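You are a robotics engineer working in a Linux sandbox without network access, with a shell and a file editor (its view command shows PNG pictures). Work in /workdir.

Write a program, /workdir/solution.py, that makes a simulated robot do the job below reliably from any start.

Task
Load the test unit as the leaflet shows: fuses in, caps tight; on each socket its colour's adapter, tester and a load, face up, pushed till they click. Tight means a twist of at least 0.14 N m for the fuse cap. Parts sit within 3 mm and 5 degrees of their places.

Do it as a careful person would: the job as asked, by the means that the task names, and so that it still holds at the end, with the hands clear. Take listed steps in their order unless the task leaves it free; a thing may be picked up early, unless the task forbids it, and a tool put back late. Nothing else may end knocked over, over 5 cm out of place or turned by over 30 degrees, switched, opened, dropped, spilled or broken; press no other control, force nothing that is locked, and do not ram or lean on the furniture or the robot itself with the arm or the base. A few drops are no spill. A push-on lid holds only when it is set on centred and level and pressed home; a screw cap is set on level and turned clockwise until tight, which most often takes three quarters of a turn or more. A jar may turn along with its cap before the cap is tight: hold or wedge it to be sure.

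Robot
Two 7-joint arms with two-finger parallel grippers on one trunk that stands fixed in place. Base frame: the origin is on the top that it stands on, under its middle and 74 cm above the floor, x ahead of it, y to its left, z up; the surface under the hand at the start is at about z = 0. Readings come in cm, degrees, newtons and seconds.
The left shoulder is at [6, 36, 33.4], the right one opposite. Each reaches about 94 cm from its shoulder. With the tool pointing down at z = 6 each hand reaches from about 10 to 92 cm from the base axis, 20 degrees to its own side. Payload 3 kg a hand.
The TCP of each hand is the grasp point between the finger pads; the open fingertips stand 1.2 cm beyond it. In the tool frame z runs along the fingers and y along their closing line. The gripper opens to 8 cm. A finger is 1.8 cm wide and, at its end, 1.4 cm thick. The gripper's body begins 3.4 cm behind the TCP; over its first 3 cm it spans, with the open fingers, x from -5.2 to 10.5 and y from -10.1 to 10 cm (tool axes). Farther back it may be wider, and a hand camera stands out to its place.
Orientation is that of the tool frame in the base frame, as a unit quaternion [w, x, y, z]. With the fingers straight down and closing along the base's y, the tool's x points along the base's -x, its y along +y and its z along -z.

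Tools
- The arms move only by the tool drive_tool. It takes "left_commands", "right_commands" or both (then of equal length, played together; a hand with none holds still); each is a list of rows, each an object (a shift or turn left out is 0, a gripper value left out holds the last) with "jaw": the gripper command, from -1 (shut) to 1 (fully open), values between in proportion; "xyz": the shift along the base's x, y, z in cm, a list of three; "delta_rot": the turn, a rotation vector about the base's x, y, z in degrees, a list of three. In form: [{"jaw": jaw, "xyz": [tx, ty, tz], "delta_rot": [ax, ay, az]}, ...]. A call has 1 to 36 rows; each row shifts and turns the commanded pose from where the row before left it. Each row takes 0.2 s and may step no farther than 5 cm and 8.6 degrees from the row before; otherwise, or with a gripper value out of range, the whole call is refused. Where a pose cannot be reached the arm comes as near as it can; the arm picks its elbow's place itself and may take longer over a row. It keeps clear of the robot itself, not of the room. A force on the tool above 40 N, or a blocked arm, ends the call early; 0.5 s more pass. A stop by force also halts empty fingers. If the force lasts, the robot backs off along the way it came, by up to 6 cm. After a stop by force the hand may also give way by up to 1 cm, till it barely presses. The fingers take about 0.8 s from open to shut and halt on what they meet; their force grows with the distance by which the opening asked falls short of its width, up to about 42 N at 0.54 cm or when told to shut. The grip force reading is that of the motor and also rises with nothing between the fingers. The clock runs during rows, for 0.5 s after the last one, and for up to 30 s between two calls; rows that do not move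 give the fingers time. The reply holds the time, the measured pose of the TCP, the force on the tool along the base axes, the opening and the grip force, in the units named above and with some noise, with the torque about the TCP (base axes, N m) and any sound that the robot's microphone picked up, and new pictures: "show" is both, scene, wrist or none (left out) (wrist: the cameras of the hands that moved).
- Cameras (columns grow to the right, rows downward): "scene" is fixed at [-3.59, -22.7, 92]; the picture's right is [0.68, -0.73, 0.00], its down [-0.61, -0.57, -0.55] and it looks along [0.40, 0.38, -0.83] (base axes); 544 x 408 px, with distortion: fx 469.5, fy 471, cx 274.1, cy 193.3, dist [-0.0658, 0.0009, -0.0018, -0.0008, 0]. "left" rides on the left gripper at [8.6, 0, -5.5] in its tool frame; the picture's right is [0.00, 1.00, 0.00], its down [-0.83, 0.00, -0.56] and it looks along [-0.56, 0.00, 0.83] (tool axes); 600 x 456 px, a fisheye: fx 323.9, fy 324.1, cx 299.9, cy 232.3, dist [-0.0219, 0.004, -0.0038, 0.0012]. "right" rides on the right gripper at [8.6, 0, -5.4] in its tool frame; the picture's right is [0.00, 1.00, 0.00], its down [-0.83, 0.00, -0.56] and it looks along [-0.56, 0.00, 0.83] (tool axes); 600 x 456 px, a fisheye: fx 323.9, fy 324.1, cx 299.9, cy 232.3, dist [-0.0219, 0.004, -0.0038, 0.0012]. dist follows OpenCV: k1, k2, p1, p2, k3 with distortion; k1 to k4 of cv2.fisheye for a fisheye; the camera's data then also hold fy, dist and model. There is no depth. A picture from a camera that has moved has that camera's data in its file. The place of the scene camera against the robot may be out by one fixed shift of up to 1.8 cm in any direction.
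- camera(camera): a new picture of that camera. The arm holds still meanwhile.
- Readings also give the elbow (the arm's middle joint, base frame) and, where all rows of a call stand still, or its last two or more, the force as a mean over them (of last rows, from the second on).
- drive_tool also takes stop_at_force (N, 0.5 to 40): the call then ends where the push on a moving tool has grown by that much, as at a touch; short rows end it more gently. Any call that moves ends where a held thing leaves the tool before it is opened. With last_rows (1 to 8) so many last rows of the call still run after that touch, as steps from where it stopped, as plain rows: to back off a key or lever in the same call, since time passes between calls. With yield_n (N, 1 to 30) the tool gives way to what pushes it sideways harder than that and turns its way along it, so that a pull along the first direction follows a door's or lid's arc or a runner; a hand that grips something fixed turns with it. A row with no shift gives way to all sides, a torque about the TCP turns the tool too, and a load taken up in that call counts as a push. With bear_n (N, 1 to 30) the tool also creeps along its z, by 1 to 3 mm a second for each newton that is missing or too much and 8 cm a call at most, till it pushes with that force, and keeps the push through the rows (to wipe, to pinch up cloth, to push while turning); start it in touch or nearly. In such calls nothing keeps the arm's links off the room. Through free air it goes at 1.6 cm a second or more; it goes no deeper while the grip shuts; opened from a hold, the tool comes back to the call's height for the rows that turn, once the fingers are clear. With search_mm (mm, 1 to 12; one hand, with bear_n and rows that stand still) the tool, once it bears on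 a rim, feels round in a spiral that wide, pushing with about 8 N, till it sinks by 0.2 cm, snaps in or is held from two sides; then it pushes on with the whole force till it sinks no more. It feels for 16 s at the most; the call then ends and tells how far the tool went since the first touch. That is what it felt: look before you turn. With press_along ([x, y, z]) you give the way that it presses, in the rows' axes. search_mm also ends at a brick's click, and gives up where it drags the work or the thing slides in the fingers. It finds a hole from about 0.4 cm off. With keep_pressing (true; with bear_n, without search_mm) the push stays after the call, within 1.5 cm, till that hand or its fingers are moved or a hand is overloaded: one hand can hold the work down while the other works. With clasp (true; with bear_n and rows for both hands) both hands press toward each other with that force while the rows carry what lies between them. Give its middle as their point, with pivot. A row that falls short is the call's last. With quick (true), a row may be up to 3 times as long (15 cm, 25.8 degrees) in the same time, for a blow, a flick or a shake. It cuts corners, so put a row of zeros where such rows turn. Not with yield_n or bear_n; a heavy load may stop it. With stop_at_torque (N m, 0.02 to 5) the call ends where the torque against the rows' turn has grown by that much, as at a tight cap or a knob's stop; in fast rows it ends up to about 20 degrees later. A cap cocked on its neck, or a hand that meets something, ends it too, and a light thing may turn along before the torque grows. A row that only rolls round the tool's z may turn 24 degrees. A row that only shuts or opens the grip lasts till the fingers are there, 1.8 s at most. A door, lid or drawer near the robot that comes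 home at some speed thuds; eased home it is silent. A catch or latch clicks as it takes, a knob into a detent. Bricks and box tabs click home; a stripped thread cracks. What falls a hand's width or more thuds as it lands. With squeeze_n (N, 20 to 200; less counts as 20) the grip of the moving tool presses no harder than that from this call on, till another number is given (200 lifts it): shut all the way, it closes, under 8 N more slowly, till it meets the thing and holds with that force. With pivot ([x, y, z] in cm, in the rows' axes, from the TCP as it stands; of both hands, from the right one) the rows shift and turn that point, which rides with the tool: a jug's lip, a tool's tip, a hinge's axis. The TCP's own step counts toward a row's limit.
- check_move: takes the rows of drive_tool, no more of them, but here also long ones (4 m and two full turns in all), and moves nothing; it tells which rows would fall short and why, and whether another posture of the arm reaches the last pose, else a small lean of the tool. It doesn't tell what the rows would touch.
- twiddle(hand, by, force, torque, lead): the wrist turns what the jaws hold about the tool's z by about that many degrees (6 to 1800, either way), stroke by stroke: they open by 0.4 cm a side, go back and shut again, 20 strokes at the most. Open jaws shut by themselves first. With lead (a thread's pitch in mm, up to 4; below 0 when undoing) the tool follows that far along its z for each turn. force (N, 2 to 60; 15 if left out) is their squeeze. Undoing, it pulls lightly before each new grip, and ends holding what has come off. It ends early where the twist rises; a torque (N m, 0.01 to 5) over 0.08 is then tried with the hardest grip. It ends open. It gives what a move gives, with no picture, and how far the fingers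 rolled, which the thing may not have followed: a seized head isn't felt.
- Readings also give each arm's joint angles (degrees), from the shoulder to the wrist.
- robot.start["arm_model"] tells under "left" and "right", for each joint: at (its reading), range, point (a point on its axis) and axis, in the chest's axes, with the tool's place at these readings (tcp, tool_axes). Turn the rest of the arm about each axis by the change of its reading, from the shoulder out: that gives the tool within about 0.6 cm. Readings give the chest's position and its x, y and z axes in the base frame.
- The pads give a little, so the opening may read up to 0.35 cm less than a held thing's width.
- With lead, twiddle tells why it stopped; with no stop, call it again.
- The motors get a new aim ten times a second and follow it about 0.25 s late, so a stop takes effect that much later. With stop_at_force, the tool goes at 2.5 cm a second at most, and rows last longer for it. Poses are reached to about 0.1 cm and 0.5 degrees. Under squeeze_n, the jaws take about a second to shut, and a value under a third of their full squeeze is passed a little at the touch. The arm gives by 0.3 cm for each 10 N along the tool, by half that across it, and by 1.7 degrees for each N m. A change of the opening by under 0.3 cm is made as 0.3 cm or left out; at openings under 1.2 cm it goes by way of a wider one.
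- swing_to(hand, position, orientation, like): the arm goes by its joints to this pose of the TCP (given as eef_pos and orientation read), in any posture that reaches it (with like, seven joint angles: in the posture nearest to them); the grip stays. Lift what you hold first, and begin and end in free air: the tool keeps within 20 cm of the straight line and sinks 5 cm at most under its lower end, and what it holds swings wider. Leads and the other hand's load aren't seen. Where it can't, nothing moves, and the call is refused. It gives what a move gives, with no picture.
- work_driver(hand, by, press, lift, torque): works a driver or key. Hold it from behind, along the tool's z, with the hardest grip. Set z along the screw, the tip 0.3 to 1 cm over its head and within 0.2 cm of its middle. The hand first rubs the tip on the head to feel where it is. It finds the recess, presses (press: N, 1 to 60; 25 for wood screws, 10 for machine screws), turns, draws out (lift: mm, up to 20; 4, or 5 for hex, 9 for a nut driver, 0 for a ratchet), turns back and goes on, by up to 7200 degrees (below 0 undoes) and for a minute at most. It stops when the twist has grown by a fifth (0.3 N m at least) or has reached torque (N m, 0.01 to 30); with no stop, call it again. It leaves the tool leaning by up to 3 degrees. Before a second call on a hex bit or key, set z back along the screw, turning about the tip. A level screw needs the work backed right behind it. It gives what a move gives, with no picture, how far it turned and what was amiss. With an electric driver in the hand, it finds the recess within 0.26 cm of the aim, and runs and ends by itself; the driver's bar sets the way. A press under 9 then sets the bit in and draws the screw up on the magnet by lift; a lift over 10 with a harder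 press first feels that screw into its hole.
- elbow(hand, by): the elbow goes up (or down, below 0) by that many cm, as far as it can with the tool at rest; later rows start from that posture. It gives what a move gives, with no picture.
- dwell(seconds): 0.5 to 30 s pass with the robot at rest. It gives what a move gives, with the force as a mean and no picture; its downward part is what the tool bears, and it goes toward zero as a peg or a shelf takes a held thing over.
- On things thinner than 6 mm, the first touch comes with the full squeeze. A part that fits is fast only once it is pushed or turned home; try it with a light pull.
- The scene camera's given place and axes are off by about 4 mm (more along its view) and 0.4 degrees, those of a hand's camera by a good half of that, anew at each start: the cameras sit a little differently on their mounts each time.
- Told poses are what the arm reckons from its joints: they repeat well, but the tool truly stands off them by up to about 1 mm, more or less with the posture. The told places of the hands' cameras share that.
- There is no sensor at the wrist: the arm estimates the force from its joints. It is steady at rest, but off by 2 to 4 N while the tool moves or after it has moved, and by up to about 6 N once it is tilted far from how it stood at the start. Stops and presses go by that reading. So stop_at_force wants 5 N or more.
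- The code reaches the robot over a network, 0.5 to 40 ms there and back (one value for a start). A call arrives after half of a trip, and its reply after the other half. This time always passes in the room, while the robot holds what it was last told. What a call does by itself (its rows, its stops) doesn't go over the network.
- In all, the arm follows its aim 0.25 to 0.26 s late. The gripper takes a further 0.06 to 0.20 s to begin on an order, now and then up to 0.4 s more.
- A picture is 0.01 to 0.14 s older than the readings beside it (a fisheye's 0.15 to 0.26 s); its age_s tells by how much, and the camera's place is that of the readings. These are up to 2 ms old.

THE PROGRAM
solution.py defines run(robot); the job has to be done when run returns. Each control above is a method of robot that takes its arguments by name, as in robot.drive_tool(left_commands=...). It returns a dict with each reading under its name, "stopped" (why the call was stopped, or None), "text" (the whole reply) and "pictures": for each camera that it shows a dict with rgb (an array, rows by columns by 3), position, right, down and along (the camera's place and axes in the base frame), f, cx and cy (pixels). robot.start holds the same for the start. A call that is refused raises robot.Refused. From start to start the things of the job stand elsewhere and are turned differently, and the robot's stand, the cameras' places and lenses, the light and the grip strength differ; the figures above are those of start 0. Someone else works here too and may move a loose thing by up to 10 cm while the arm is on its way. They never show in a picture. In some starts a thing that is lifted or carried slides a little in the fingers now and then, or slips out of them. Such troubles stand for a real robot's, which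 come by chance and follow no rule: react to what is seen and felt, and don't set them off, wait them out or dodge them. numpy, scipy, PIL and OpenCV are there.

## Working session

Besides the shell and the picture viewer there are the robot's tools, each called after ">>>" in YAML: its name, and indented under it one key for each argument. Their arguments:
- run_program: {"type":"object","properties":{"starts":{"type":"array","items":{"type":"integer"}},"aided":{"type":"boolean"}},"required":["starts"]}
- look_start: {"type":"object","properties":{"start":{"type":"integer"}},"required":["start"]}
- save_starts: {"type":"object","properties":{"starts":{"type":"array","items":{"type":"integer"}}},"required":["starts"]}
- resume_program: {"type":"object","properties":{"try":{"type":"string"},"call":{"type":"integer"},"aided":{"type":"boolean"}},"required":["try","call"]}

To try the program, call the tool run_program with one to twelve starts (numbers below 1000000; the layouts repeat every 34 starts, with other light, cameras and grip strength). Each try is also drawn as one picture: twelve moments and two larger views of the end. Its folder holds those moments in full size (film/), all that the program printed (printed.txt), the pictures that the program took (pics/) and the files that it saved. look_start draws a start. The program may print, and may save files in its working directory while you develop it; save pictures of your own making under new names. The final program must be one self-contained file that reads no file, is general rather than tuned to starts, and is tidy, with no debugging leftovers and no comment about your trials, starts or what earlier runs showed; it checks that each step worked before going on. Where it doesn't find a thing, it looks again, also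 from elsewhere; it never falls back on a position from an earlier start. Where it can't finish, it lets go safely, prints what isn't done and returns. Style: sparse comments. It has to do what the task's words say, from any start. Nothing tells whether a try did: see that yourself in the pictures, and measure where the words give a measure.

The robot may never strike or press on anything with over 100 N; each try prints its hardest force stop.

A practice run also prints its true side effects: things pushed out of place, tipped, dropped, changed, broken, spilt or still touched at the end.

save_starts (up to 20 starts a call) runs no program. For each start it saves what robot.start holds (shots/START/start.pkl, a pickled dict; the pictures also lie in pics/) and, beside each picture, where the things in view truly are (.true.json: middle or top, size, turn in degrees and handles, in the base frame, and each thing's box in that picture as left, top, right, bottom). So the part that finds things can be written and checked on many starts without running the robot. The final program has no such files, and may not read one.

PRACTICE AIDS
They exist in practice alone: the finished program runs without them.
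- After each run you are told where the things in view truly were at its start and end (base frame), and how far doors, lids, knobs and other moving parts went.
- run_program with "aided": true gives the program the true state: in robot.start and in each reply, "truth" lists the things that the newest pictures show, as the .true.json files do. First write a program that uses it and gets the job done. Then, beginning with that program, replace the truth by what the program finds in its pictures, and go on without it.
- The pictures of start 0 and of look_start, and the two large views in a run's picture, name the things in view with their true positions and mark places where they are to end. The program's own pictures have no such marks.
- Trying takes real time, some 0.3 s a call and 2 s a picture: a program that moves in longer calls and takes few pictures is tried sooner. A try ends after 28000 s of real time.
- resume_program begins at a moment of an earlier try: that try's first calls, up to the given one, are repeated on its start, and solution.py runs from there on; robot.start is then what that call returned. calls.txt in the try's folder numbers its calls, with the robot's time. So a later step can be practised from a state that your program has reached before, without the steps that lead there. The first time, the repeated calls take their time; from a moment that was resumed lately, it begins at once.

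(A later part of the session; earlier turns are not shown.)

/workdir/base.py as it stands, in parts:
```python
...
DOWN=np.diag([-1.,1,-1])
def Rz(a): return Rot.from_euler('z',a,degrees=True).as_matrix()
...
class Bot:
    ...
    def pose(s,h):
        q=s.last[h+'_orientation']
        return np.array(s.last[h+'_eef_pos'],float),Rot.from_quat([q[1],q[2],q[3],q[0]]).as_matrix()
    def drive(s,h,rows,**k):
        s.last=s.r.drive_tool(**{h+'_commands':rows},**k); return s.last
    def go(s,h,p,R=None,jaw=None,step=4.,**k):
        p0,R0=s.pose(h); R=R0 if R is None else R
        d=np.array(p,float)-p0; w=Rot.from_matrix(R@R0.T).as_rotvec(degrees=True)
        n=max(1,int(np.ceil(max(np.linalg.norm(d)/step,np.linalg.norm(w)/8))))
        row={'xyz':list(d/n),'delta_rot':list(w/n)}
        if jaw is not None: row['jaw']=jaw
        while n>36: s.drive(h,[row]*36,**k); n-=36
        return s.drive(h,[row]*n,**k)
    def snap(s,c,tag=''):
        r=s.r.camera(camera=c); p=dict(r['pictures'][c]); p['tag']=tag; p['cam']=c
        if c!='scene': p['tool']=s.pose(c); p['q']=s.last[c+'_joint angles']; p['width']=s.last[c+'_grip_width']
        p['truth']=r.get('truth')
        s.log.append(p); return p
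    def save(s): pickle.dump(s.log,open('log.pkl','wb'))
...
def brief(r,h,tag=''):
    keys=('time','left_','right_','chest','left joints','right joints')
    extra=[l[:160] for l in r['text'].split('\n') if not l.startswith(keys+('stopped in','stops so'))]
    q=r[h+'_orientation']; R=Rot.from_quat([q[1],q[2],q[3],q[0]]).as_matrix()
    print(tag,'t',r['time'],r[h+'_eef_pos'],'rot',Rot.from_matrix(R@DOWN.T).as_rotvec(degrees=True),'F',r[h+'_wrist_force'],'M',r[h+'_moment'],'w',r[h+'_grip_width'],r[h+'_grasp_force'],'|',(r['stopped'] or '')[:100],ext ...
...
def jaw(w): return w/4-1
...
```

```bash
cd /workdir && ls && cat base.py && cat solution.py && cat vis.py && cat kin.py && cat tools.py
```

```text
__pycache__
base.py
dist.py
fitunit.py
kin.py
m2.py
meas.py
pics
runs
shots
solution.py
start0
tools.py
unitfit.pkl
v
vis.py
import numpy as np, pickle, os
from scipy.spatial.transform import Rotation as Rot
DOWN=np.diag([-1.,1,-1])
def Rz(a): return Rot.from_euler('z',a,degrees=True).as_matrix()
def Ry(a): return Rot.from_euler('y',a,degrees=True).as_matrix()
def Rx(a): return Rot.from_euler('x',a,degrees=True).as_matrix()
class Bot:
    def __init__(s,robot):
        s.r=robot; s.last=robot.start; s.log=[]
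    def pose(s,h):
        q=s.last[h+'_orientation']
        return np.array(s.last[h+'_eef_pos'],float),Rot.from_quat([q[1],q[2],q[3],q[0]]).as_matrix()
    def drive(s,h,rows,**k):
        s.last=s.r.drive_tool(**{h+'_commands':rows},**k); return s.last
    def go(s,h,p,R=None,jaw=None,step=4.,**k):
        p0,R0=s.pose(h); R=R0 if R is None else R
        d=np.array(p,float)-p0; w=Rot.from_matrix(R@R0.T).as_rotvec(degrees=True)
        n=max(1,int(np.ceil(max(np.linalg.norm(d)/step,np.linalg.norm(w)/8))))
        row={'xyz':list(d/n),'delta_rot':list(w/n)}
        if jaw is not None: row['jaw']=jaw
        while n>36: s.drive(h,[row]*36,**k); n-=36
        return s.drive(h,[row]*n,**k)
    def snap(s,c,tag=''):
        r=s.r.camera(camera=c); p=dict(r['pictures'][c]); p['tag']=tag; p['cam']=c
        if c!='scene': p['tool']=s.pose(c); p['q']=s.last[c+'_joint angles']; p['width']=s.last[c+'_grip_width']
        p['truth']=r.get('truth')
        s.log.append(p); return p
    def save(s): pickle.dump(s.log,open('log.pkl','wb'))
CAM=np.array([8.6,0,-5.45])
def look_pose(target,dist,yaw=0,pitch=0,roll=0,off=18):
    R=Rz(yaw)@Rx(roll)@Ry(-pitch)@DOWN
    a=np.radians(34.25-off); d=np.array([-np.sin(a),0,np.cos(a)])
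    return np.array(target,float)-R@(CAM+dist*d),R
np.set_printoptions(precision=2,suppress=True,linewidth=200)
def brief(r,h,tag=''):
    keys=('time','left_','right_','chest','left joints','right joints')
    extra=[l[:160] for l in r['text'].split('\n') if not l.startswith(keys+('stopped in','stops so'))]
    q=r[h+'_orientation']; R=Rot.from_quat([q[1],q[2],q[3],q[0]]).as_matrix()
    print(tag,'t',r['time'],r[h+'_eef_pos'],'rot',Rot.from_matrix(R@DOWN.T).as_rotvec(degrees=True),'F',r[h+'_wrist_force'],'M',r[h+'_moment'],'w',r[h+'_grip_width'],r[h+'_grasp_force'],'|',(r['stopped'] or '')[:100],extra)
def tr(r,i):
    t=r['truth'][i]; print('   truth',t['name'],t['centre'],t['yaw'],t['tilt'])
def jaw(w): return w/4-1
def fine(b,h,p,R,n=2,v=False):
    for i in range(n):
        r=b.go(h,p,R)
        if v: brief(r,h,' fine')
    return r
def tpick(b,h,i,z,w,sq,back=0,yawed=False,off=(0,.05)):
    for k in range(4):
        t=b.last['truth'][i]; yaw=t['yaw']+90 if yawed else 0; R=Rz(yaw)@DOWN
        c=np.array([t['centre'][0]+off[0],t['centre'][1]+off[1],0])-Rz(yaw)@[back,0,0]
        b.go(h,np.r_[b.pose(h)[0][:2],12]); b.go(h,c+[0,0,12],R,jaw=jaw(w)); b.go(h,c+[0,0,6.],R); b.drive(h,[{}]*3)
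        if b.last['truth'][i]['centre']==t['centre']: break
        print('moved',t['centre'],b.last['truth'][i]['centre'])
    brief(b.go(h,c+[0,0,z],R,stop_at_force=8),h,'at'); b.snap(h,'open')
    brief(b.drive(h,[{'jaw':-1}],squeeze_n=sq),h,'shut'); tr(b.last,i); b.snap(h,'shut')
    brief(b.go(h,c+[0,0,12.5],R),h); tr(b.last,i); b.snap(h,'lift')
import sys,os; sys.path.insert(0,'/workdir')
from base import *
def run(robot):
    b=Bot(robot); h='left'; i=11
    def trc(r):
        for t in r['truth']:
            if t['name']=='fuse cap' and t['centre'][2]>5: print('    cap',t['centre'],t['yaw'],t['tilt'])
    b.drive(h,[{'jaw':jaw(3.8)}])
    brief(b.drive(h,[{'delta_rot':[0,0,12]}]*3),h,'free back')
    for tq in (.05,.1,.15):
        brief(b.drive(h,[{'delta_rot':[0,0,-6]}]*12,stop_at_torque=tq),h,'free fwd %.2f'%tq)
        p,R=b.pose(h); brief(b.go(h,p,Rz(36)@DOWN),h,'free back')
    for k in range(7):
        brief(b.drive(h,[{'jaw':-1}],squeeze_n=25),h,'shut')
        for j in range(3):
            r=b.drive(h,[{'delta_rot':[0,0,-4]}]*6,stop_at_torque=.2); brief(r,h,'turn'); trc(r)
            if r['stopped']: break
        if r['stopped']: break
        b.drive(h,[{'jaw':jaw(3.8)}])
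        p,R=b.pose(h); brief(b.go(h,p,Rz(36)@DOWN),h,'free back')
    for k in range(24):
        r=b.drive(h,[{'delta_rot':[0,0,-1]},{},{}]); brief(r,h,'more'); trc(r)
    b.save()
import numpy as np, cv2, pickle
def axes(p): return np.array([p['right'],p['down'],p['along']],float)
def project(p,X):
    X=np.asarray(X,float); c=(X-p['position'])@axes(p).T; k=p['dist']
    if p['model']=='fisheye':
        r=np.hypot(c[...,0],c[...,1])+1e-12; t=np.arctan2(r,c[...,2]); t2=t*t
        s=t*(1+t2*(k[0]+t2*(k[1]+t2*(k[2]+t2*k[3]))))/r
        x,y=c[...,0]*s,c[...,1]*s
    else:
        x,y=c[...,0]/c[...,2],c[...,1]/c[...,2]; r2=x*x+y*y; g=1+r2*(k[0]+r2*(k[1]+r2*k[4]))
        x,y=x*g+2*k[2]*x*y+k[3]*(r2+2*x*x),y*g+k[2]*(r2+2*y*y)+2*k[3]*x*y
    return np.stack([p['cx']+p['f']*x,p['cy']+p['fy']*y],-1)
def rays(p,uv):
    uv=np.asarray(uv,float); x=(uv[...,0]-p['cx'])/p['f']; y=(uv[...,1]-p['cy'])/p['fy']; k=p['dist']
    rd=np.hypot(x,y)+1e-12; t=rd.copy()
    for _ in range(8):
        t2=t*t; t=rd/(1+t2*(k[0]+t2*(k[1]+t2*(k[2]+t2*k[3]))))
    return np.stack([x/rd*np.sin(t),y/rd*np.sin(t),np.cos(t)],-1)@axes(p)
def ortho(p,o,eu,ev,w,h,res):
    u,v=np.meshgrid(np.arange(int(w/res))*res,np.arange(int(h/res))*res)
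    X=np.array(o,float)+u[...,None]*np.array(eu,float)+v[...,None]*np.array(ev,float)
    m=project(p,X).astype(np.float32)
    return cv2.remap(p['rgb'],m[...,0],m[...,1],cv2.INTER_CUBIC)
def tri(obs):
    A=np.zeros((3,3)); b=np.zeros(3)
    for p,uv in obs:
        d=rays(p,uv); M=np.eye(3)-np.outer(d,d); A+=M; b+=M@p['position']
    X=np.linalg.solve(A,b)
    return X,[np.round(project(p,X)-uv,1) for p,uv in obs]
import numpy as np
from scipy.spatial.transform import Rotation as Rot
def rotm(a,t):
    K=np.array([[0,-a[2],a[1]],[a[2],0,-a[0]],[-a[1],a[0],0]]); return np.eye(3)+np.sin(t)*K+(1-np.cos(t))*K@K
class Arm:
    def __init__(s,start,h):
        m=start['arm_model'][h]; c=np.array(start['chest position'])
        s.q0=np.radians(m['at']); s.lim=np.radians(m['range']); s.pt=np.array(m['point'])+c; s.ax=np.array(m['axis']); s.ax/=np.linalg.norm(s.ax,axis=1)[:,None]
        s.tcp=np.array(m['tcp'])+c; s.R0=np.array(m['tool_axes']).T
    def fk(s,q):
        R=np.eye(3); t=np.zeros(3); P=[];A=[]
        for i in range(7):
            P.append(R@s.pt[i]+t); A.append(R@s.ax[i])
            Q=rotm(s.ax[i],q[i]-s.q0[i]); t=t+R@(s.pt[i]-Q@s.pt[i]); R=R@Q
        return R@s.tcp+t,R@s.R0,np.array(P),np.array(A)
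    def ik(s,p,R,q,it=80):
        q=q.copy()
        for _ in range(it):
            x,Q,P,A=s.fk(q); e=np.r_[p-x,20*Rot.from_matrix(R@Q.T).as_rotvec()]
            if np.linalg.norm(e)<.02: return q,0
            J=np.vstack([np.cross(A,x-P).T,20*A.T])
            free=np.ones(7)
            for k in range(3):
                Jf=J*free; d=Jf.T@np.linalg.solve(Jf@Jf.T+4*np.eye(6),e)
                hit=((q+d<s.lim[:,0])&(d<0))|((q+d>s.lim[:,1])&(d>0))
                if not hit.any(): break
                free[hit]=0
            d*=min(1,.3/(np.abs(d).max()+1e-9)); q=np.clip(q+d,s.lim[:,0],s.lim[:,1])
        return q,np.linalg.norm(e)
import cv2, numpy as np, sys
def montage(paths, out, cols=2, scale=1.0):
    ims=[cv2.imread(p) if isinstance(p,str) else p for p in paths]
    ims=[cv2.resize(i,None,fx=scale,fy=scale,interpolation=cv2.INTER_CUBIC if scale>1 else cv2.INTER_AREA) for i in ims]
    h=max(i.shape[0] for i in ims); w=max(i.shape[1] for i in ims)
    rows=(len(ims)+cols-1)//cols
    M=np.zeros((rows*h,cols*w,3),np.uint8)
    for k,i in enumerate(ims):
        M[(k//cols)*h:(k//cols)*h+i.shape[0],(k%cols)*w:(k%cols)*w+i.shape[1]]=i
    cv2.imwrite(out,M)
import pickle
def showlog(run,out='v/a.png',idx=None,cols=3,scale=1.0,crop=None,gamma=.8):
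    L=pickle.load(open(f'runs/{run}/log.pkl','rb')); idx=range(len(L)) if idx is None else idx
    ims=[]
    for i in idx:
        p=L[i]; im=p['rgb'][...,::-1]
        if p.get('model')=='fisheye': im=cv2.rotate(im,cv2.ROTATE_180)
        if crop: im=im[crop[1]:crop[3],crop[0]:crop[2]]
        im=(255*(im/255.)**gamma).astype(np.uint8).copy(); cv2.putText(im,f"{i} {p.get('tag','')}",(2,12),0,.4,(255,0,255)); ims.append(im)
    montage(ims,out,cols,scale)
```

View /workdir/start0/pics/000_scene.png

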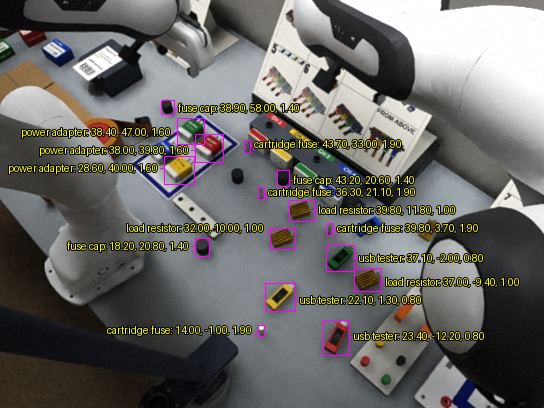

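```bash
cd /workdir && cut -c1-260 runs/010_start0/printed.txt | head -60; tail -5 runs/009_start0/calls.txt; sed -n 50,66p runs/009_start0/calls.txt | cut -c1-200
```

```text
free back t 51.3 [49.78, 23.85, 8.7] rot [ 0.    0.23 36.  ] F [-1.2, -1.2, -0.2] M [0.14, -0.15, 0.07] w 3.82 0.1 |  []
free fwd 0.05 t 54.2 [49.78, 23.8, 8.74] rot [  0.23   0.12 -36.36] F [-1.2, -1.5, -0.2] M [0.04, -0.05, 0.03] w 3.82 0.1 |  []
free back t 56.7 [49.74, 23.8, 8.73] rot [ 0.   -0.23 36.36] F [-0.3, -0.1, -0.1] M [-0.14, 0.02, 0.08] w 3.82 0.1 |  []
free fwd 0.10 t 59.7 [49.74, 23.81, 8.75] rot [  0.    -0.23 -35.89] F [-0.2, 0.0, 1.7] M [-0.03, -0.16, -0.03] w 3.82 0.0 |  []
free back t 62.0 [49.73, 23.84, 8.82] rot [-0.35  0.   36.22] F [-0.7, -0.5, -0.1] M [-0.11, -0.12, 0.03] w 3.82 0.1 |  []
free fwd 0.15 t 65.3 [49.75, 23.8, 8.82] rot [ -0.12   0.12 -36.  ] F [0.1, 0.2, 0.5] M [-0.06, 0.11, 0.06] w 3.82 0.0 |  []
free back t 67.8 [49.76, 23.81, 8.74] rot [-0.35  0.12 36.36] F [-0.8, -0.9, -1.0] M [0.01, -0.09, -0.06] w 3.82 0.0 |  []
shut t 69.2 [49.78, 23.78, 8.75] rot [-0.12  0.12 35.75] F [1.6, -3.5, -0.6] M [0.02, -0.1, -0.1] w 2.69 22.8 |  []
turn t 70.8 [49.79, 23.76, 8.74] rot [-0.12  0.   25.18] F [-0.7, -1.2, 1.7] M [0.09, -0.14, 0.08] w 2.69 22.6 | stopped in row 4 (left hand): the torque grew by the amount asked; the commanded pose is now the mea []
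    cap [49.7, 23.8, 7.7] -110.0 0
more t 71.9 [49.79, 23.76, 8.74] rot [-0.12  0.   24.37] F [-1.4, -1.1, 1.7] M [0.12, -0.18, 0.06] w 2.69 22.7 |  []
    cap [49.7, 23.8, 7.7] -111.0 0
more t 73.0 [49.79, 23.76, 8.74] rot [-0.12  0.   23.43] F [-1.0, -1.1, 1.4] M [0.07, -0.21, 0.07] w 2.69 22.6 |  []
    cap [49.7, 23.8, 7.7] -111.0 0
more t 74.2 [49.77, 23.77, 8.72] rot [-0.12  0.   22.37] F [-0.8, -0.7, 1.2] M [0.07, -0.3, 0.1] w 2.69 22.9 |  []
    cap [49.7, 23.8, 7.7] -112.0 0
more t 75.3 [49.77, 23.77, 8.72] rot [-0.12  0.   21.56] F [-1.0, -0.3, 0.7] M [-0.02, -0.32, 0.12] w 2.69 22.1 |  []
    cap [49.7, 23.8, 7.7] -113.0 0
more t 76.4 [49.77, 23.77, 8.72] rot [ 0.    0.   20.51] F [-1.1, 0.2, 0.7] M [-0.08, -0.31, 0.05] w 2.69 22.3 |  []
    cap [49.7, 23.8, 7.7] -114.0 0
more t 77.5 [49.77, 23.77, 8.72] rot [ 0.    0.   19.45] F [-1.2, 0.0, 0.4] M [-0.04, -0.29, 0.09] w 2.69 22.5 |  []
    cap [49.7, 23.8, 7.7] -115.0 0
more t 78.7 [49.77, 23.77, 8.72] rot [ 0.    0.   18.19] F [-1.2, -0.2, 0.1] M [0.02, -0.18, 0.08] w 2.69 22.7 |  []
    cap [49.7, 23.8, 7.7] -117.0 0
more t 79.8 [49.77, 23.77, 8.72] rot [ 0.    0.   17.38] F [-1.1, -0.3, 0.7] M [-0.01, -0.13, 0.08] w 2.69 22.8 |  []
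    cap [49.7, 23.8, 7.7] -117.0 0
more t 80.9 [49.78, 23.77, 8.72] rot [ 0.    0.   16.44] F [-0.9, -0.6, 1.0] M [0.0, -0.13, 0.09] w 2.69 22.3 |  []
    cap [49.7, 23.8, 7.7] -118.0 0
more t 82.0 [49.78, 23.76, 8.72] rot [ 0.    0.   15.17] F [-0.5, -1.0, 0.8] M [0.06, -0.05, 0.12] w 2.69 22.5 |  []
    cap [49.7, 23.8, 7.7] -120.0 0
more t 83.2 [49.78, 23.76, 8.72] rot [ 0.    0.   14.36] F [-0.3, -1.2, 0.8] M [0.08, -0.03, 0.13] w 2.69 22.1 |  []
    cap [49.7, 23.8, 7.7] -121.0 0
more t 84.3 [49.78, 23.76, 8.72] rot [ 0.    0.   13.44] F [0.1, -1.6, 1.1] M [0.13, -0.01, 0.15] w 2.69 22.4 |  []
    cap [49.7, 23.8, 7.7] -122.0 0
more t 85.4 [49.78, 23.76, 8.72] rot [ 0.   0.  12.4] F [0.1, -1.4, 0.5] M [0.1, 0.04, 0.1] w 2.69 22.2 |  []
    cap [49.7, 23.8, 7.7] -123.0 0
more t 86.5 [49.78, 23.76, 8.72] rot [ 0.    0.   11.36] F [0.0, -0.8, 0.6] M [0.06, 0.04, 0.14] w 2.69 22.6 |  []
    cap [49.7, 23.8, 7.7] -123.0 0
more t 87.7 [49.78, 23.76, 8.72] rot [ 0.    0.   10.44] F [-0.3, -0.2, 0.4] M [-0.02, 0.0, 0.13] w 2.69 22.5 |  []
    cap [49.7, 23.8, 7.7] -125.0 0
more t 88.8 [49.78, 23.75, 8.72] rot [0.   0.   9.52] F [0.0, -0.4, 0.9] M [0.02, 0.01, 0.09] w 2.69 22.9 |  []
    cap [49.7, 23.8, 7.7] -125.0 0
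more t 89.9 [49.78, 23.75, 8.72] rot [0.   0.   8.49] F [-0.7, -0.4, 1.2] M [0.05, -0.08, 0.03] w 2.69 22.6 |  []
    cap [49.7, 23.8, 7.7] -126.0 0
more t 91.0 [49.78, 23.75, 8.72] rot [0.   0.   7.22] F [-1.0, -1.0, 0.9] M [0.1, -0.13, 0.0] w 2.69 22.6 |  []
    cap [49.7, 23.8, 7.7] -128.0 0
more t 92.2 [49.78, 23.75, 8.72] rot [0.   0.   6.42] F [-0.7, -1.0, 1.4] M [0.05, -0.08, 0.02] w 2.69 22.7 |  []
    cap [49.7, 23.8, 7.7] -129.0 0
more t 93.3 [49.78, 23.75, 8.72] rot [0.   0.   5.39] F [-0.6, -0.9, 1.5] M [0.06, -0.13, 0.06] w 2.69 22.5 |  []
    cap [49.7, 23.8, 7.7] -130.0 0
more t 94.4 [49.78, 23.75, 8.72] rot [0.   0.   4.36] F [-1.2, -1.0, 1.2] M [0.06, -0.16, 0.08] w 2.69 22.5 |  []
    cap [49.7, 23.8, 7.7] -131.0 0
more t 95.6 [49.78, 23.75, 8.72] rot [0.   0.   3.55] F [-1.3, -0.7, 1.4] M [-0.01, -0.19, 0.05] w 2.69 22.3 |  []
    cap [49.7, 23.8, 7.7] -131.0 0
more t 96.7 [49.78, 23.74, 8.72] rot [0.   0.   2.52] F [-1.2, -1.1, 1.2] M [0.1, -0.22, 0.01] w 2.69 22.6 |  []
    cap [49.7, 23.8, 7.7] -132.0 0
more t 97.8 [49.78, 23.74, 8.72] rot [0.   0.   1.49] F [-0.9, -0.6, 1.3] M [0.1, -0.12, 0.03] w 2.69 22.5 |  []
    cap [49.7, 23.8, 7.7] -133.0 0
66 128.8 s twiddle
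67 141.4 s twiddle
68 157.6 s twiddle
69 161.9 s drive_tool
70 161.9 s camera
50 41.7 s camera
51 42.8 s drive_tool
52 42.8 s camera
53 44.3 s drive_tool
54 45.0 s drive_tool
55 45.8 s drive_tool
56 45.8 s camera
57 47.7 s drive_tool
58 47.8 s camera
59 49.2 s drive_tool
60 49.2 s camera
61 63.4 s twiddle
62 78.1 s twiddle
63 90.8 s twiddle
64 103.5 s twiddle
65 116.4 s twiddle
66 128.8 s twiddle
```

```bash
cd /workdir && cat > solution.py <<'E'
import sys,os; sys.path.insert(0,'/workdir')
from base import *
def run(robot):
    b=Bot(robot); h='left'
    def trc(r):
        for t in r['truth']:
            if t['name']=='fuse cap' and t['centre'][2]>5: return (t['centre'],t['yaw'],t['tilt'])
    p0,_=b.pose(h); hi=0
    for k in range(9):
        b.drive(h,[{'jaw':jaw(3.8)}])
        b.go(h,p0,Rz(36)@DOWN)
        brief(b.drive(h,[{'jaw':-1}],squeeze_n=20),h,'shut')
        for j in range(12):
            r=b.drive(h,[{'delta_rot':[0,0,-6]}]); brief(r,h,'turn %s'%(trc(r),))
            if r['left_moment'][2]>.3: hi+=1
            if hi>8: break
        if hi>8: break
    b.drive(h,[{'jaw':jaw(3.8)}]); b.snap(h)
    b.save()
E
```

```text
(no output)
```

>>> resume_program:
  try: "009_start0"
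  call: 59
  aided: true

```text
start 0: the program ran to its end; ended at 178 s after 137 calls; force stops 0; side effects: none; picture: runs/011_start0/film.png
truly, at the start (base frame, cm): cartridge fuse middle [43.7, 33.0, 1.9], turned 73.0 degrees; cartridge fuse middle [39.8, 3.7, 1.9], turned 166.0 degrees; cartridge fuse middle [36.3, 21.1, 1.9], turned -79.0 degrees; cartridge fuse middle [14.0, -1.0, 1.9], turned -179.0 degrees; power adapter middle [38.0, 39.8, 1.6], turned -85.0 degrees; usb tester middle [23.4, -12.2, 0.8], turned -78.0 degrees; load resistor middle [32.0, 10.0, 1.0], turned -114.0 degrees; fuse cap middle [18.2, 20.8, 1.4], turned -49.0 degrees; power adapter middle [28.6, 40.0, 1.6], turned -94.0 degrees; usb tester middle [22.1, 1.3, 0.8], turned -91.0 degrees; load resistor middle [37.0, -9.4, 1.0], turned -114.0 degrees; fuse cap middle [43.2, 20.6, 1.4], turned -102.0 degrees; power adapter middle [38.4, 47.0, 1.6], turned -87.0 degrees; usb tester middle [37.1, -2.0, 0.8], turned -93.0 degrees; load resistor middle [39.8, 11.8, 1.0], turned -117.0 degrees; fuse cap middle [38.9, 58.0, 1.4], turned 112.0 degrees
truly, at the end (base frame, cm): cartridge fuse middle [43.7, 33.0, 1.9], turned 73.0 degrees; cartridge fuse middle [39.8, 3.7, 1.9], turned 166.0 degrees; cartridge fuse middle [14.0, -1.0, 1.9], turned -179.0 degrees; power adapter middle [38.0, 39.8, 1.6], turned -85.0 degrees; usb tester middle [23.4, -12.2, 0.8], turned -78.0 degrees; load resistor middle [32.0, 10.0, 1.0], turned -114.0 degrees; fuse cap middle [18.2, 20.8, 1.4], turned -49.0 degrees; power adapter middle [28.6, 40.0, 1.6], turned -94.0 degrees; usb tester middle [22.1, 1.3, 0.8], turned -91.0 degrees; load resistor middle [37.0, -9.4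, 1.0], turned -114.0 degrees; fuse cap middle [49.7, 23.8, 7.4], turned -25.0 degrees; power adapter middle [38.4, 47.0, 1.6], turned -87.0 degrees; usb tester middle [37.1, -2.0, 0.8], turned -93.0 degrees; load resistor middle [39.8, 11.8, 1.0], turned -117.0 degrees; fuse cap middle [38.9, 58.0, 1.4], turned 112.0 degrees; power adapter middle [29.3, 46.8, 1.6], turned -94.0 degrees
.4 |  []
turn ([49.7, 23.8, 7.5], 62.0, 0) t 160.2 [49.78, 23.7, 8.79] rot [  0.12   0.   -17.95] F [-2.7, 10.9, -0.8] M [0.11, -0.02, -0.01] w 2.71 19.6 |  []
turn ([49.7, 23.8, 7.4], 56.0, 0) t 160.9 [49.78, 23.68, 8.79] rot [  0.12   0.12 -23.9 ] F [-3.3, 11.0, -0.1] M [0.04, 0.04, 0.1] w 2.71 19.3 |  []
turn ([49.7, 23.8, 7.4], 50.0, 0) t 161.7 [49.77, 23.68, 8.79] rot [  0.12   0.12 -30.02] F [-3.7, 10.5, -0.4] M [0.24, -0.07, 0.03] w 2.71 18.7 |  []
turn ([49.7, 23.8, 7.4], 44.0, 0) t 162.5 [49.77, 23.67, 8.79] rot [  0.     0.23 -36.  ] F [-4.1, 10.8, -0.7] M [0.16, -0.11, 0.13] w 2.71 19.7 |  []
shut t 168.1 [49.55, 23.61, 8.79] rot [ 0.23  0.   35.64] F [-7.0, 8.9, 1.4] M [0.13, -0.2, 0.06] w 2.71 20.0 |  []
turn ([49.7, 23.8, 7.4], 40.0, 0) t 168.8 [49.54, 23.63, 8.79] rot [ 0.12  0.   30.27] F [-7.1, 9.0, 1.8] M [0.2, -0.04, -0.02] w 2.71 20.2 |  []
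turn ([49.7, 23.8, 7.4], 34.0, 0) t 169.6 [49.53, 23.64, 8.78] rot [ 0.35  0.   24.13] F [-10.5, 12.0, 0.8] M [0.09, -0.19, 0.06] w 2.71 19.7 |  []
turn ([49.7, 23.8, 7.4], 28.0, 0) t 170.3 [49.52, 23.66, 8.78] rot [ 0.23  0.12 17.95] F [-9.4, 11.8, 2.2] M [0.09, -0.18, 0.0] w 2.71 20.2 |  []
turn ([49.7, 23.8, 7.4], 22.0, 0) t 171.0 [49.53, 23.69, 8.8] rot [ 0.23  0.11 12.29] F [-8.9, 11.7, 2.1] M [0.16, -0.11, 0.04] w 2.71 20.4 |  []
turn ([49.7, 23.8, 7.4], 16.0, 0) t 171.7 [49.52, 23.71, 8.8] rot [0.23 0.11 6.19] F [-8.9, 10.6, 2.0] M [0.21, -0.19, -0.01] w 2.71 20.3 |  []
turn ([49.7, 23.8, 7.4], 10.0, 0) t 172.5 [49.52, 23.73, 8.79] rot [0.23 0.23 0.23] F [-8.7, 11.5, 2.0] M [0.18, -0.14, 0.0] w 2.71 19.8 |  []
turn ([49.7, 23.8, 7.4], 4.0, 0) t 173.2 [49.55, 23.73, 8.79] rot [ 0.23  0.34 -5.96] F [-12.1, 12.3, 2.1] M [0.21, -0.3, 0.07] w 2.71 19.9 |  []
turn ([49.7, 23.8, 7.4], -1.0, 0) t 173.9 [49.55, 23.74, 8.79] rot [  0.23   0.34 -11.59] F [-10.7, 13.5, 2.3] M [0.07, -0.08, 0.06] w 2.71 20.7 |  []
turn ([49.7, 23.8, 7.4], -8.0, 0) t 174.7 [49.56, 23.76, 8.79] rot [  0.35   0.35 -17.95] F [-11.1, 12.7, 2.5] M [0.08, -0.16, 0.05] w 2.71 20.4 |  []
turn ([49.7, 23.8, 7.4], -13.0, 0) t 175.4 [49.57, 23.78, 8.79] rot [  0.23   0.35 -23.9 ] F [-8.6, 15.9, 2.3] M [0.29, -0.14, 0.16] w 2.69 20.0 |  []
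turn ([49.7, 23.8, 7.4], -19.0, 0) t 176.1 [49.57, 23.79, 8.77] rot [  0.     0.23 -29.91] F [-8.1, 15.4, 1.7] M [0.19, -0.06, 0.03] w 2.69 20.1 |  []
turn ([49.7, 23.8, 7.4], -25.0, 0) t 176.8 [49.59, 23.8, 8.77] rot [  0.12   0.23 -35.75] F [-8.9, 14.0, 1.2] M [0.38, -0.12, 0.09] w 2.69 19.6 |  []
```

```bash
cd /workdir && cut -c1-175 runs/011_start0/printed.txt | awk 'NR%3==1'
```

```text
shut t 53.2 [49.65, 23.71, 8.76] rot [ 0.12 -0.23 35.89] F [-0.9, -1.2, 0.4] M [0.03, -0.13, -0.01] w 2.69 20.1 |  []
turn ([49.7, 23.8, 7.7], -117.0, 0) t 55.4 [49.64, 23.72, 8.75] rot [ 0.   -0.23 17.95] F [-2.1, 0.5, -0.2] M [-0.01, -0.27, 0.08] w 2.69 20.3 |  []
turn ([49.7, 23.8, 7.7], -135.0, 0) t 57.6 [49.64, 23.74, 8.75] rot [ 0.   -0.11  0.34] F [-0.8, 0.5, 0.0] M [-0.21, 0.04, 0.06] w 2.69 20.8 |  []
turn ([49.7, 23.8, 7.7], -153.0, 0) t 60.5 [49.64, 23.76, 8.74] rot [  0.    -0.12 -17.83] F [-0.5, 0.1, -2.1] M [-0.1, -0.21, -0.02] w 2.69 20.8 |  []
turn ([49.7, 23.8, 7.7], -171.0, 0) t 62.7 [49.64, 23.78, 8.73] rot [ -0.12  -0.23 -35.89] F [0.3, -0.1, -4.1] M [0.17, -0.15, -0.05] w 2.69 20.3 |  []
turn ([49.7, 23.8, 7.6], 178.0, 0) t 69.5 [49.56, 23.69, 8.68] rot [-0.12  0.   24.24] F [-3.9, 2.3, 0.4] M [0.05, -0.17, -0.06] w 2.74 20.4 |  []
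turn ([49.7, 23.8, 7.6], 160.0, 0) t 71.7 [49.55, 23.7, 8.68] rot [-0.23 -0.23  5.96] F [-3.2, 3.3, 0.7] M [-0.08, -0.19, 0.06] w 2.74 20.6 |  []
turn ([49.7, 23.8, 7.6], 142.0, 0) t 73.8 [49.56, 23.75, 8.67] rot [ -0.23   0.11 -12.05] F [-4.0, 1.6, 0.8] M [0.1, -0.37, -0.02] w 2.74 20.4 |  []
turn ([49.7, 23.8, 7.6], 124.0, 0) t 76.2 [49.58, 23.8, 8.67] rot [  0.    0.  -29.8] F [-3.8, 7.5, 0.5] M [-0.07, -0.32, -0.02] w 2.74 20.2 |  []
turn ([49.7, 23.8, 7.6], 112.0, 0) t 82.9 [49.62, 23.68, 8.76] rot [ 0.12  0.12 30.13] F [-3.9, 3.4, 0.5] M [-0.01, -0.09, 0.04] w 2.74 20.1 |  []
turn ([49.7, 23.8, 7.6], 94.0, 0) t 85.1 [49.62, 23.71, 8.75] rot [ 0.23  0.11 12.05] F [-4.1, 3.8, 0.0] M [-0.02, -0.07, 0.07] w 2.71 20.0 |  []
turn ([49.7, 23.8, 7.6], 75.0, 0) t 87.2 [49.62, 23.73, 8.75] rot [ 0.11  0.23 -5.96] F [-3.4, 6.0, 0.3] M [-0.17, -0.14, 0.04] w 2.71 20.2 |  []
turn ([49.7, 23.8, 7.6], 57.0, 0) t 89.4 [49.65, 23.75, 8.73] rot [  0.     0.12 -24.13] F [-3.1, 4.6, 1.2] M [0.1, -0.26, -0.06] w 2.71 19.6 |  []
shut t 96.1 [49.64, 23.65, 8.76] rot [-0.12  0.23 35.64] F [-5.2, 4.7, 1.5] M [-0.07, -0.1, -0.05] w 2.71 20.2 |  []
turn ([49.7, 23.8, 7.6], 28.0, 0) t 98.3 [49.63, 23.68, 8.75] rot [-0.12  0.   17.95] F [-6.1, 5.1, 2.1] M [-0.08, -0.19, 0.01] w 2.71 20.6 |  []
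turn ([49.7, 23.8, 7.6], 10.0, 0) t 100.4 [49.6, 23.73, 8.73] rot [-0.34  0.11  0.11] F [-3.9, 5.1, 1.7] M [-0.09, -0.27, -0.04] w 2.71 20.5 |  []
turn ([49.7, 23.8, 7.6], -8.0, 0) t 102.6 [49.61, 23.75, 8.72] rot [ -0.35   0.   -17.95] F [-2.9, 5.4, 0.9] M [0.02, -0.16, 0.11] w 2.71 20.1 |  []
turn ([49.7, 23.8, 7.6], -25.0, 0) t 104.8 [49.63, 23.77, 8.71] rot [ -0.23   0.23 -36.  ] F [-2.5, 6.4, 0.0] M [-0.18, -0.12, -0.04] w 2.71 20.1 |  []
turn ([49.7, 23.8, 7.6], -37.0, 0) t 111.9 [49.65, 23.7, 8.78] rot [ 0.46  0.   24.35] F [-5.8, 6.1, 2.7] M [0.33, -0.12, 0.07] w 2.74 21.0 |  []
turn ([49.7, 23.8, 7.6], -55.0, 0) t 114.0 [49.65, 23.72, 8.77] rot [0.46 0.   6.19] F [-6.0, 6.9, 2.4] M [0.25, -0.32, -0.03] w 2.74 20.3 |  []
turn ([49.7, 23.8, 7.5], -73.0, 0) t 116.2 [49.65, 23.73, 8.77] rot [  0.34   0.   -11.82] F [-5.3, 6.7, 2.8] M [0.15, -0.24, 0.03] w 2.74 20.0 |  []
turn ([49.7, 23.8, 7.5], -90.0, 0) t 118.4 [49.66, 23.74, 8.76] rot [  0.35  -0.12 -29.66] F [-4.8, 8.2, 1.4] M [0.02, -0.15, -0.06] w 2.74 20.3 |  []
turn ([49.7, 23.8, 7.5], -103.0, 0) t 125.5 [49.57, 23.66, 8.72] rot [ 0.    0.35 30.38] F [-8.1, 8.6, 1.6] M [0.13, -0.12, 0.07] w 2.69 20.6 |  []
turn ([49.7, 23.8, 7.5], -121.0, 0) t 127.7 [49.56, 23.7, 8.73] rot [-0.11  0.46 12.29] F [-9.2, 6.9, 1.3] M [0.28, -0.28, -0.11] w 2.69 20.8 |  []
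turn ([49.7, 23.8, 7.5], -139.0, 0) t 129.9 [49.56, 23.74, 8.73] rot [ 0.    0.11 -5.73] F [-9.5, 13.2, 1.5] M [0.11, -0.27, 0.07] w 2.69 20.7 |  []
turn ([49.7, 23.8, 7.5], -157.0, 0) t 132.1 [49.58, 23.76, 8.73] rot [  0.     0.35 -23.54] F [-7.8, 12.1, 0.3] M [0.03, -0.06, 0.13] w 2.69 20.7 |  []
shut t 139.0 [49.65, 23.67, 8.73] rot [ 0.47  0.   36.22] F [-8.9, 11.4, 2.6] M [0.18, -0.04, -0.03] w 2.74 20.2 |  []
turn ([49.7, 23.8, 7.5], 174.0, 0) t 141.1 [49.63, 23.69, 8.72] rot [ 0.35 -0.12 18.19] F [-9.4, 12.7, 1.2] M [0.06, -0.17, 0.02] w 2.74 20.6 |  []
turn ([49.7, 23.8, 7.5], 156.0, 0) t 143.6 [49.63, 23.72, 8.72] rot [0.34 0.   0.46] F [-9.0, 13.0, 1.5] M [0.1, -0.18, 0.13] w 2.74 20.8 |  []
turn ([49.7, 23.8, 7.5], 138.0, 0) t 145.9 [49.65, 23.73, 8.7] rot [  0.12   0.12 -17.83] F [-8.2, 11.8, 1.5] M [0.19, -0.02, 0.14] w 2.74 20.5 |  []
turn ([49.7, 23.8, 7.5], 123.0, 0) t 148.1 [49.72, 23.71, 8.69] rot [ -0.12  -0.23 -35.75] F [-6.6, 12.7, -0.2] M [-0.04, -0.2, -0.05] w 2.74 19.9 |  []
turn ([49.7, 23.8, 7.5], 110.0, 0) t 155.1 [49.63, 23.69, 8.82] rot [ 0.35  0.12 23.9 ] F [-9.6, 11.1, 3.1] M [0.12, -0.28, 0.03] w 2.74 20.3 |  []
turn ([49.7, 23.8, 7.5], 92.0, 0) t 157.3 [49.62, 23.71, 8.82] rot [0.34 0.23 6.07] F [-9.3, 11.0, 0.5] M [0.07, -0.12, 0.07] w 2.74 20.5 |  []
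turn ([49.7, 23.8, 7.5], 69.0, 0) t 159.5 [49.76, 23.7, 8.79] rot [  0.23   0.   -11.93] F [-5.1, 10.7, 0.3] M [0.17, -0.08, 0.08] w 2.74 19.4 |  []
turn ([49.7, 23.8, 7.4], 50.0, 0) t 161.7 [49.77, 23.68, 8.79] rot [  0.12   0.12 -30.02] F [-3.7, 10.5, -0.4] M [0.24, -0.07, 0.03] w 2.71 18.7 |  []
turn ([49.7, 23.8, 7.4], 40.0, 0) t 168.8 [49.54, 23.63, 8.79] rot [ 0.12  0.   30.27] F [-7.1, 9.0, 1.8] M [0.2, -0.04, -0.02] w 2.71 20.2 |  []
turn ([49.7, 23.8, 7.4], 22.0, 0) t 171.0 [49.53, 23.69, 8.8] rot [ 0.23  0.11 12.29] F [-8.9, 11.7, 2.1] M [0.16, -0.11, 0.04] w 2.71 20.4 |  []
turn ([49.7, 23.8, 7.4], 4.0, 0) t 173.2 [49.55, 23.73, 8.79] rot [ 0.23  0.34 -5.96] F [-12.1, 12.3, 2.1] M [0.21, -0.3, 0.07] w 2.71 19.9 |  []
turn ([49.7, 23.8, 7.4], -13.0, 0) t 175.4 [49.57, 23.78, 8.79] rot [  0.23   0.35 -23.9 ] F [-8.6, 15.9, 2.3] M [0.29, -0.14, 0.16] w 2.69 20.0 |  []
```

```bash
cd /workdir && tail -3 runs/011_start0/calls.txt && cat > solution.py <<'E'
import sys,os; sys.path.insert(0,'/workdir')
from base import *
def run(robot):
    b=Bot(robot); h='left'
    def trc(r):
        for t in r['truth']:
            if t['name']=='fuse cap' and t['centre'][2]>5: return (t['centre'],t['yaw'],t['tilt'])
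    p0,_=b.pose(h); hi=0; p0=np.array([49.72,23.78,8.7])
    for k in range(7):
        brief(b.drive(h,[{'jaw':jaw(3.8)}]),h,'open')
        r=b.go(h,p0,Rz(36)@DOWN); brief(r,h,'back'); print(r['left_joint angles'],r['left_elbow'])
        brief(b.drive(h,[{'jaw':-1}],squeeze_n=20),h,'shut')
        for j in range(12):
            r=b.drive(h,[{'delta_rot':[0,0,-6]}]); brief(r,h,'turn %s'%(trc(r),))
            if r['left_moment'][2]>.3: hi+=1
            if hi>8: break
        if hi>8: break
    b.drive(h,[{'jaw':jaw(3.8)}]); b.snap(h)
    b.save()
E
```

```text
194 176.8 s drive_tool
195 178.2 s drive_tool
196 178.2 s camera
```

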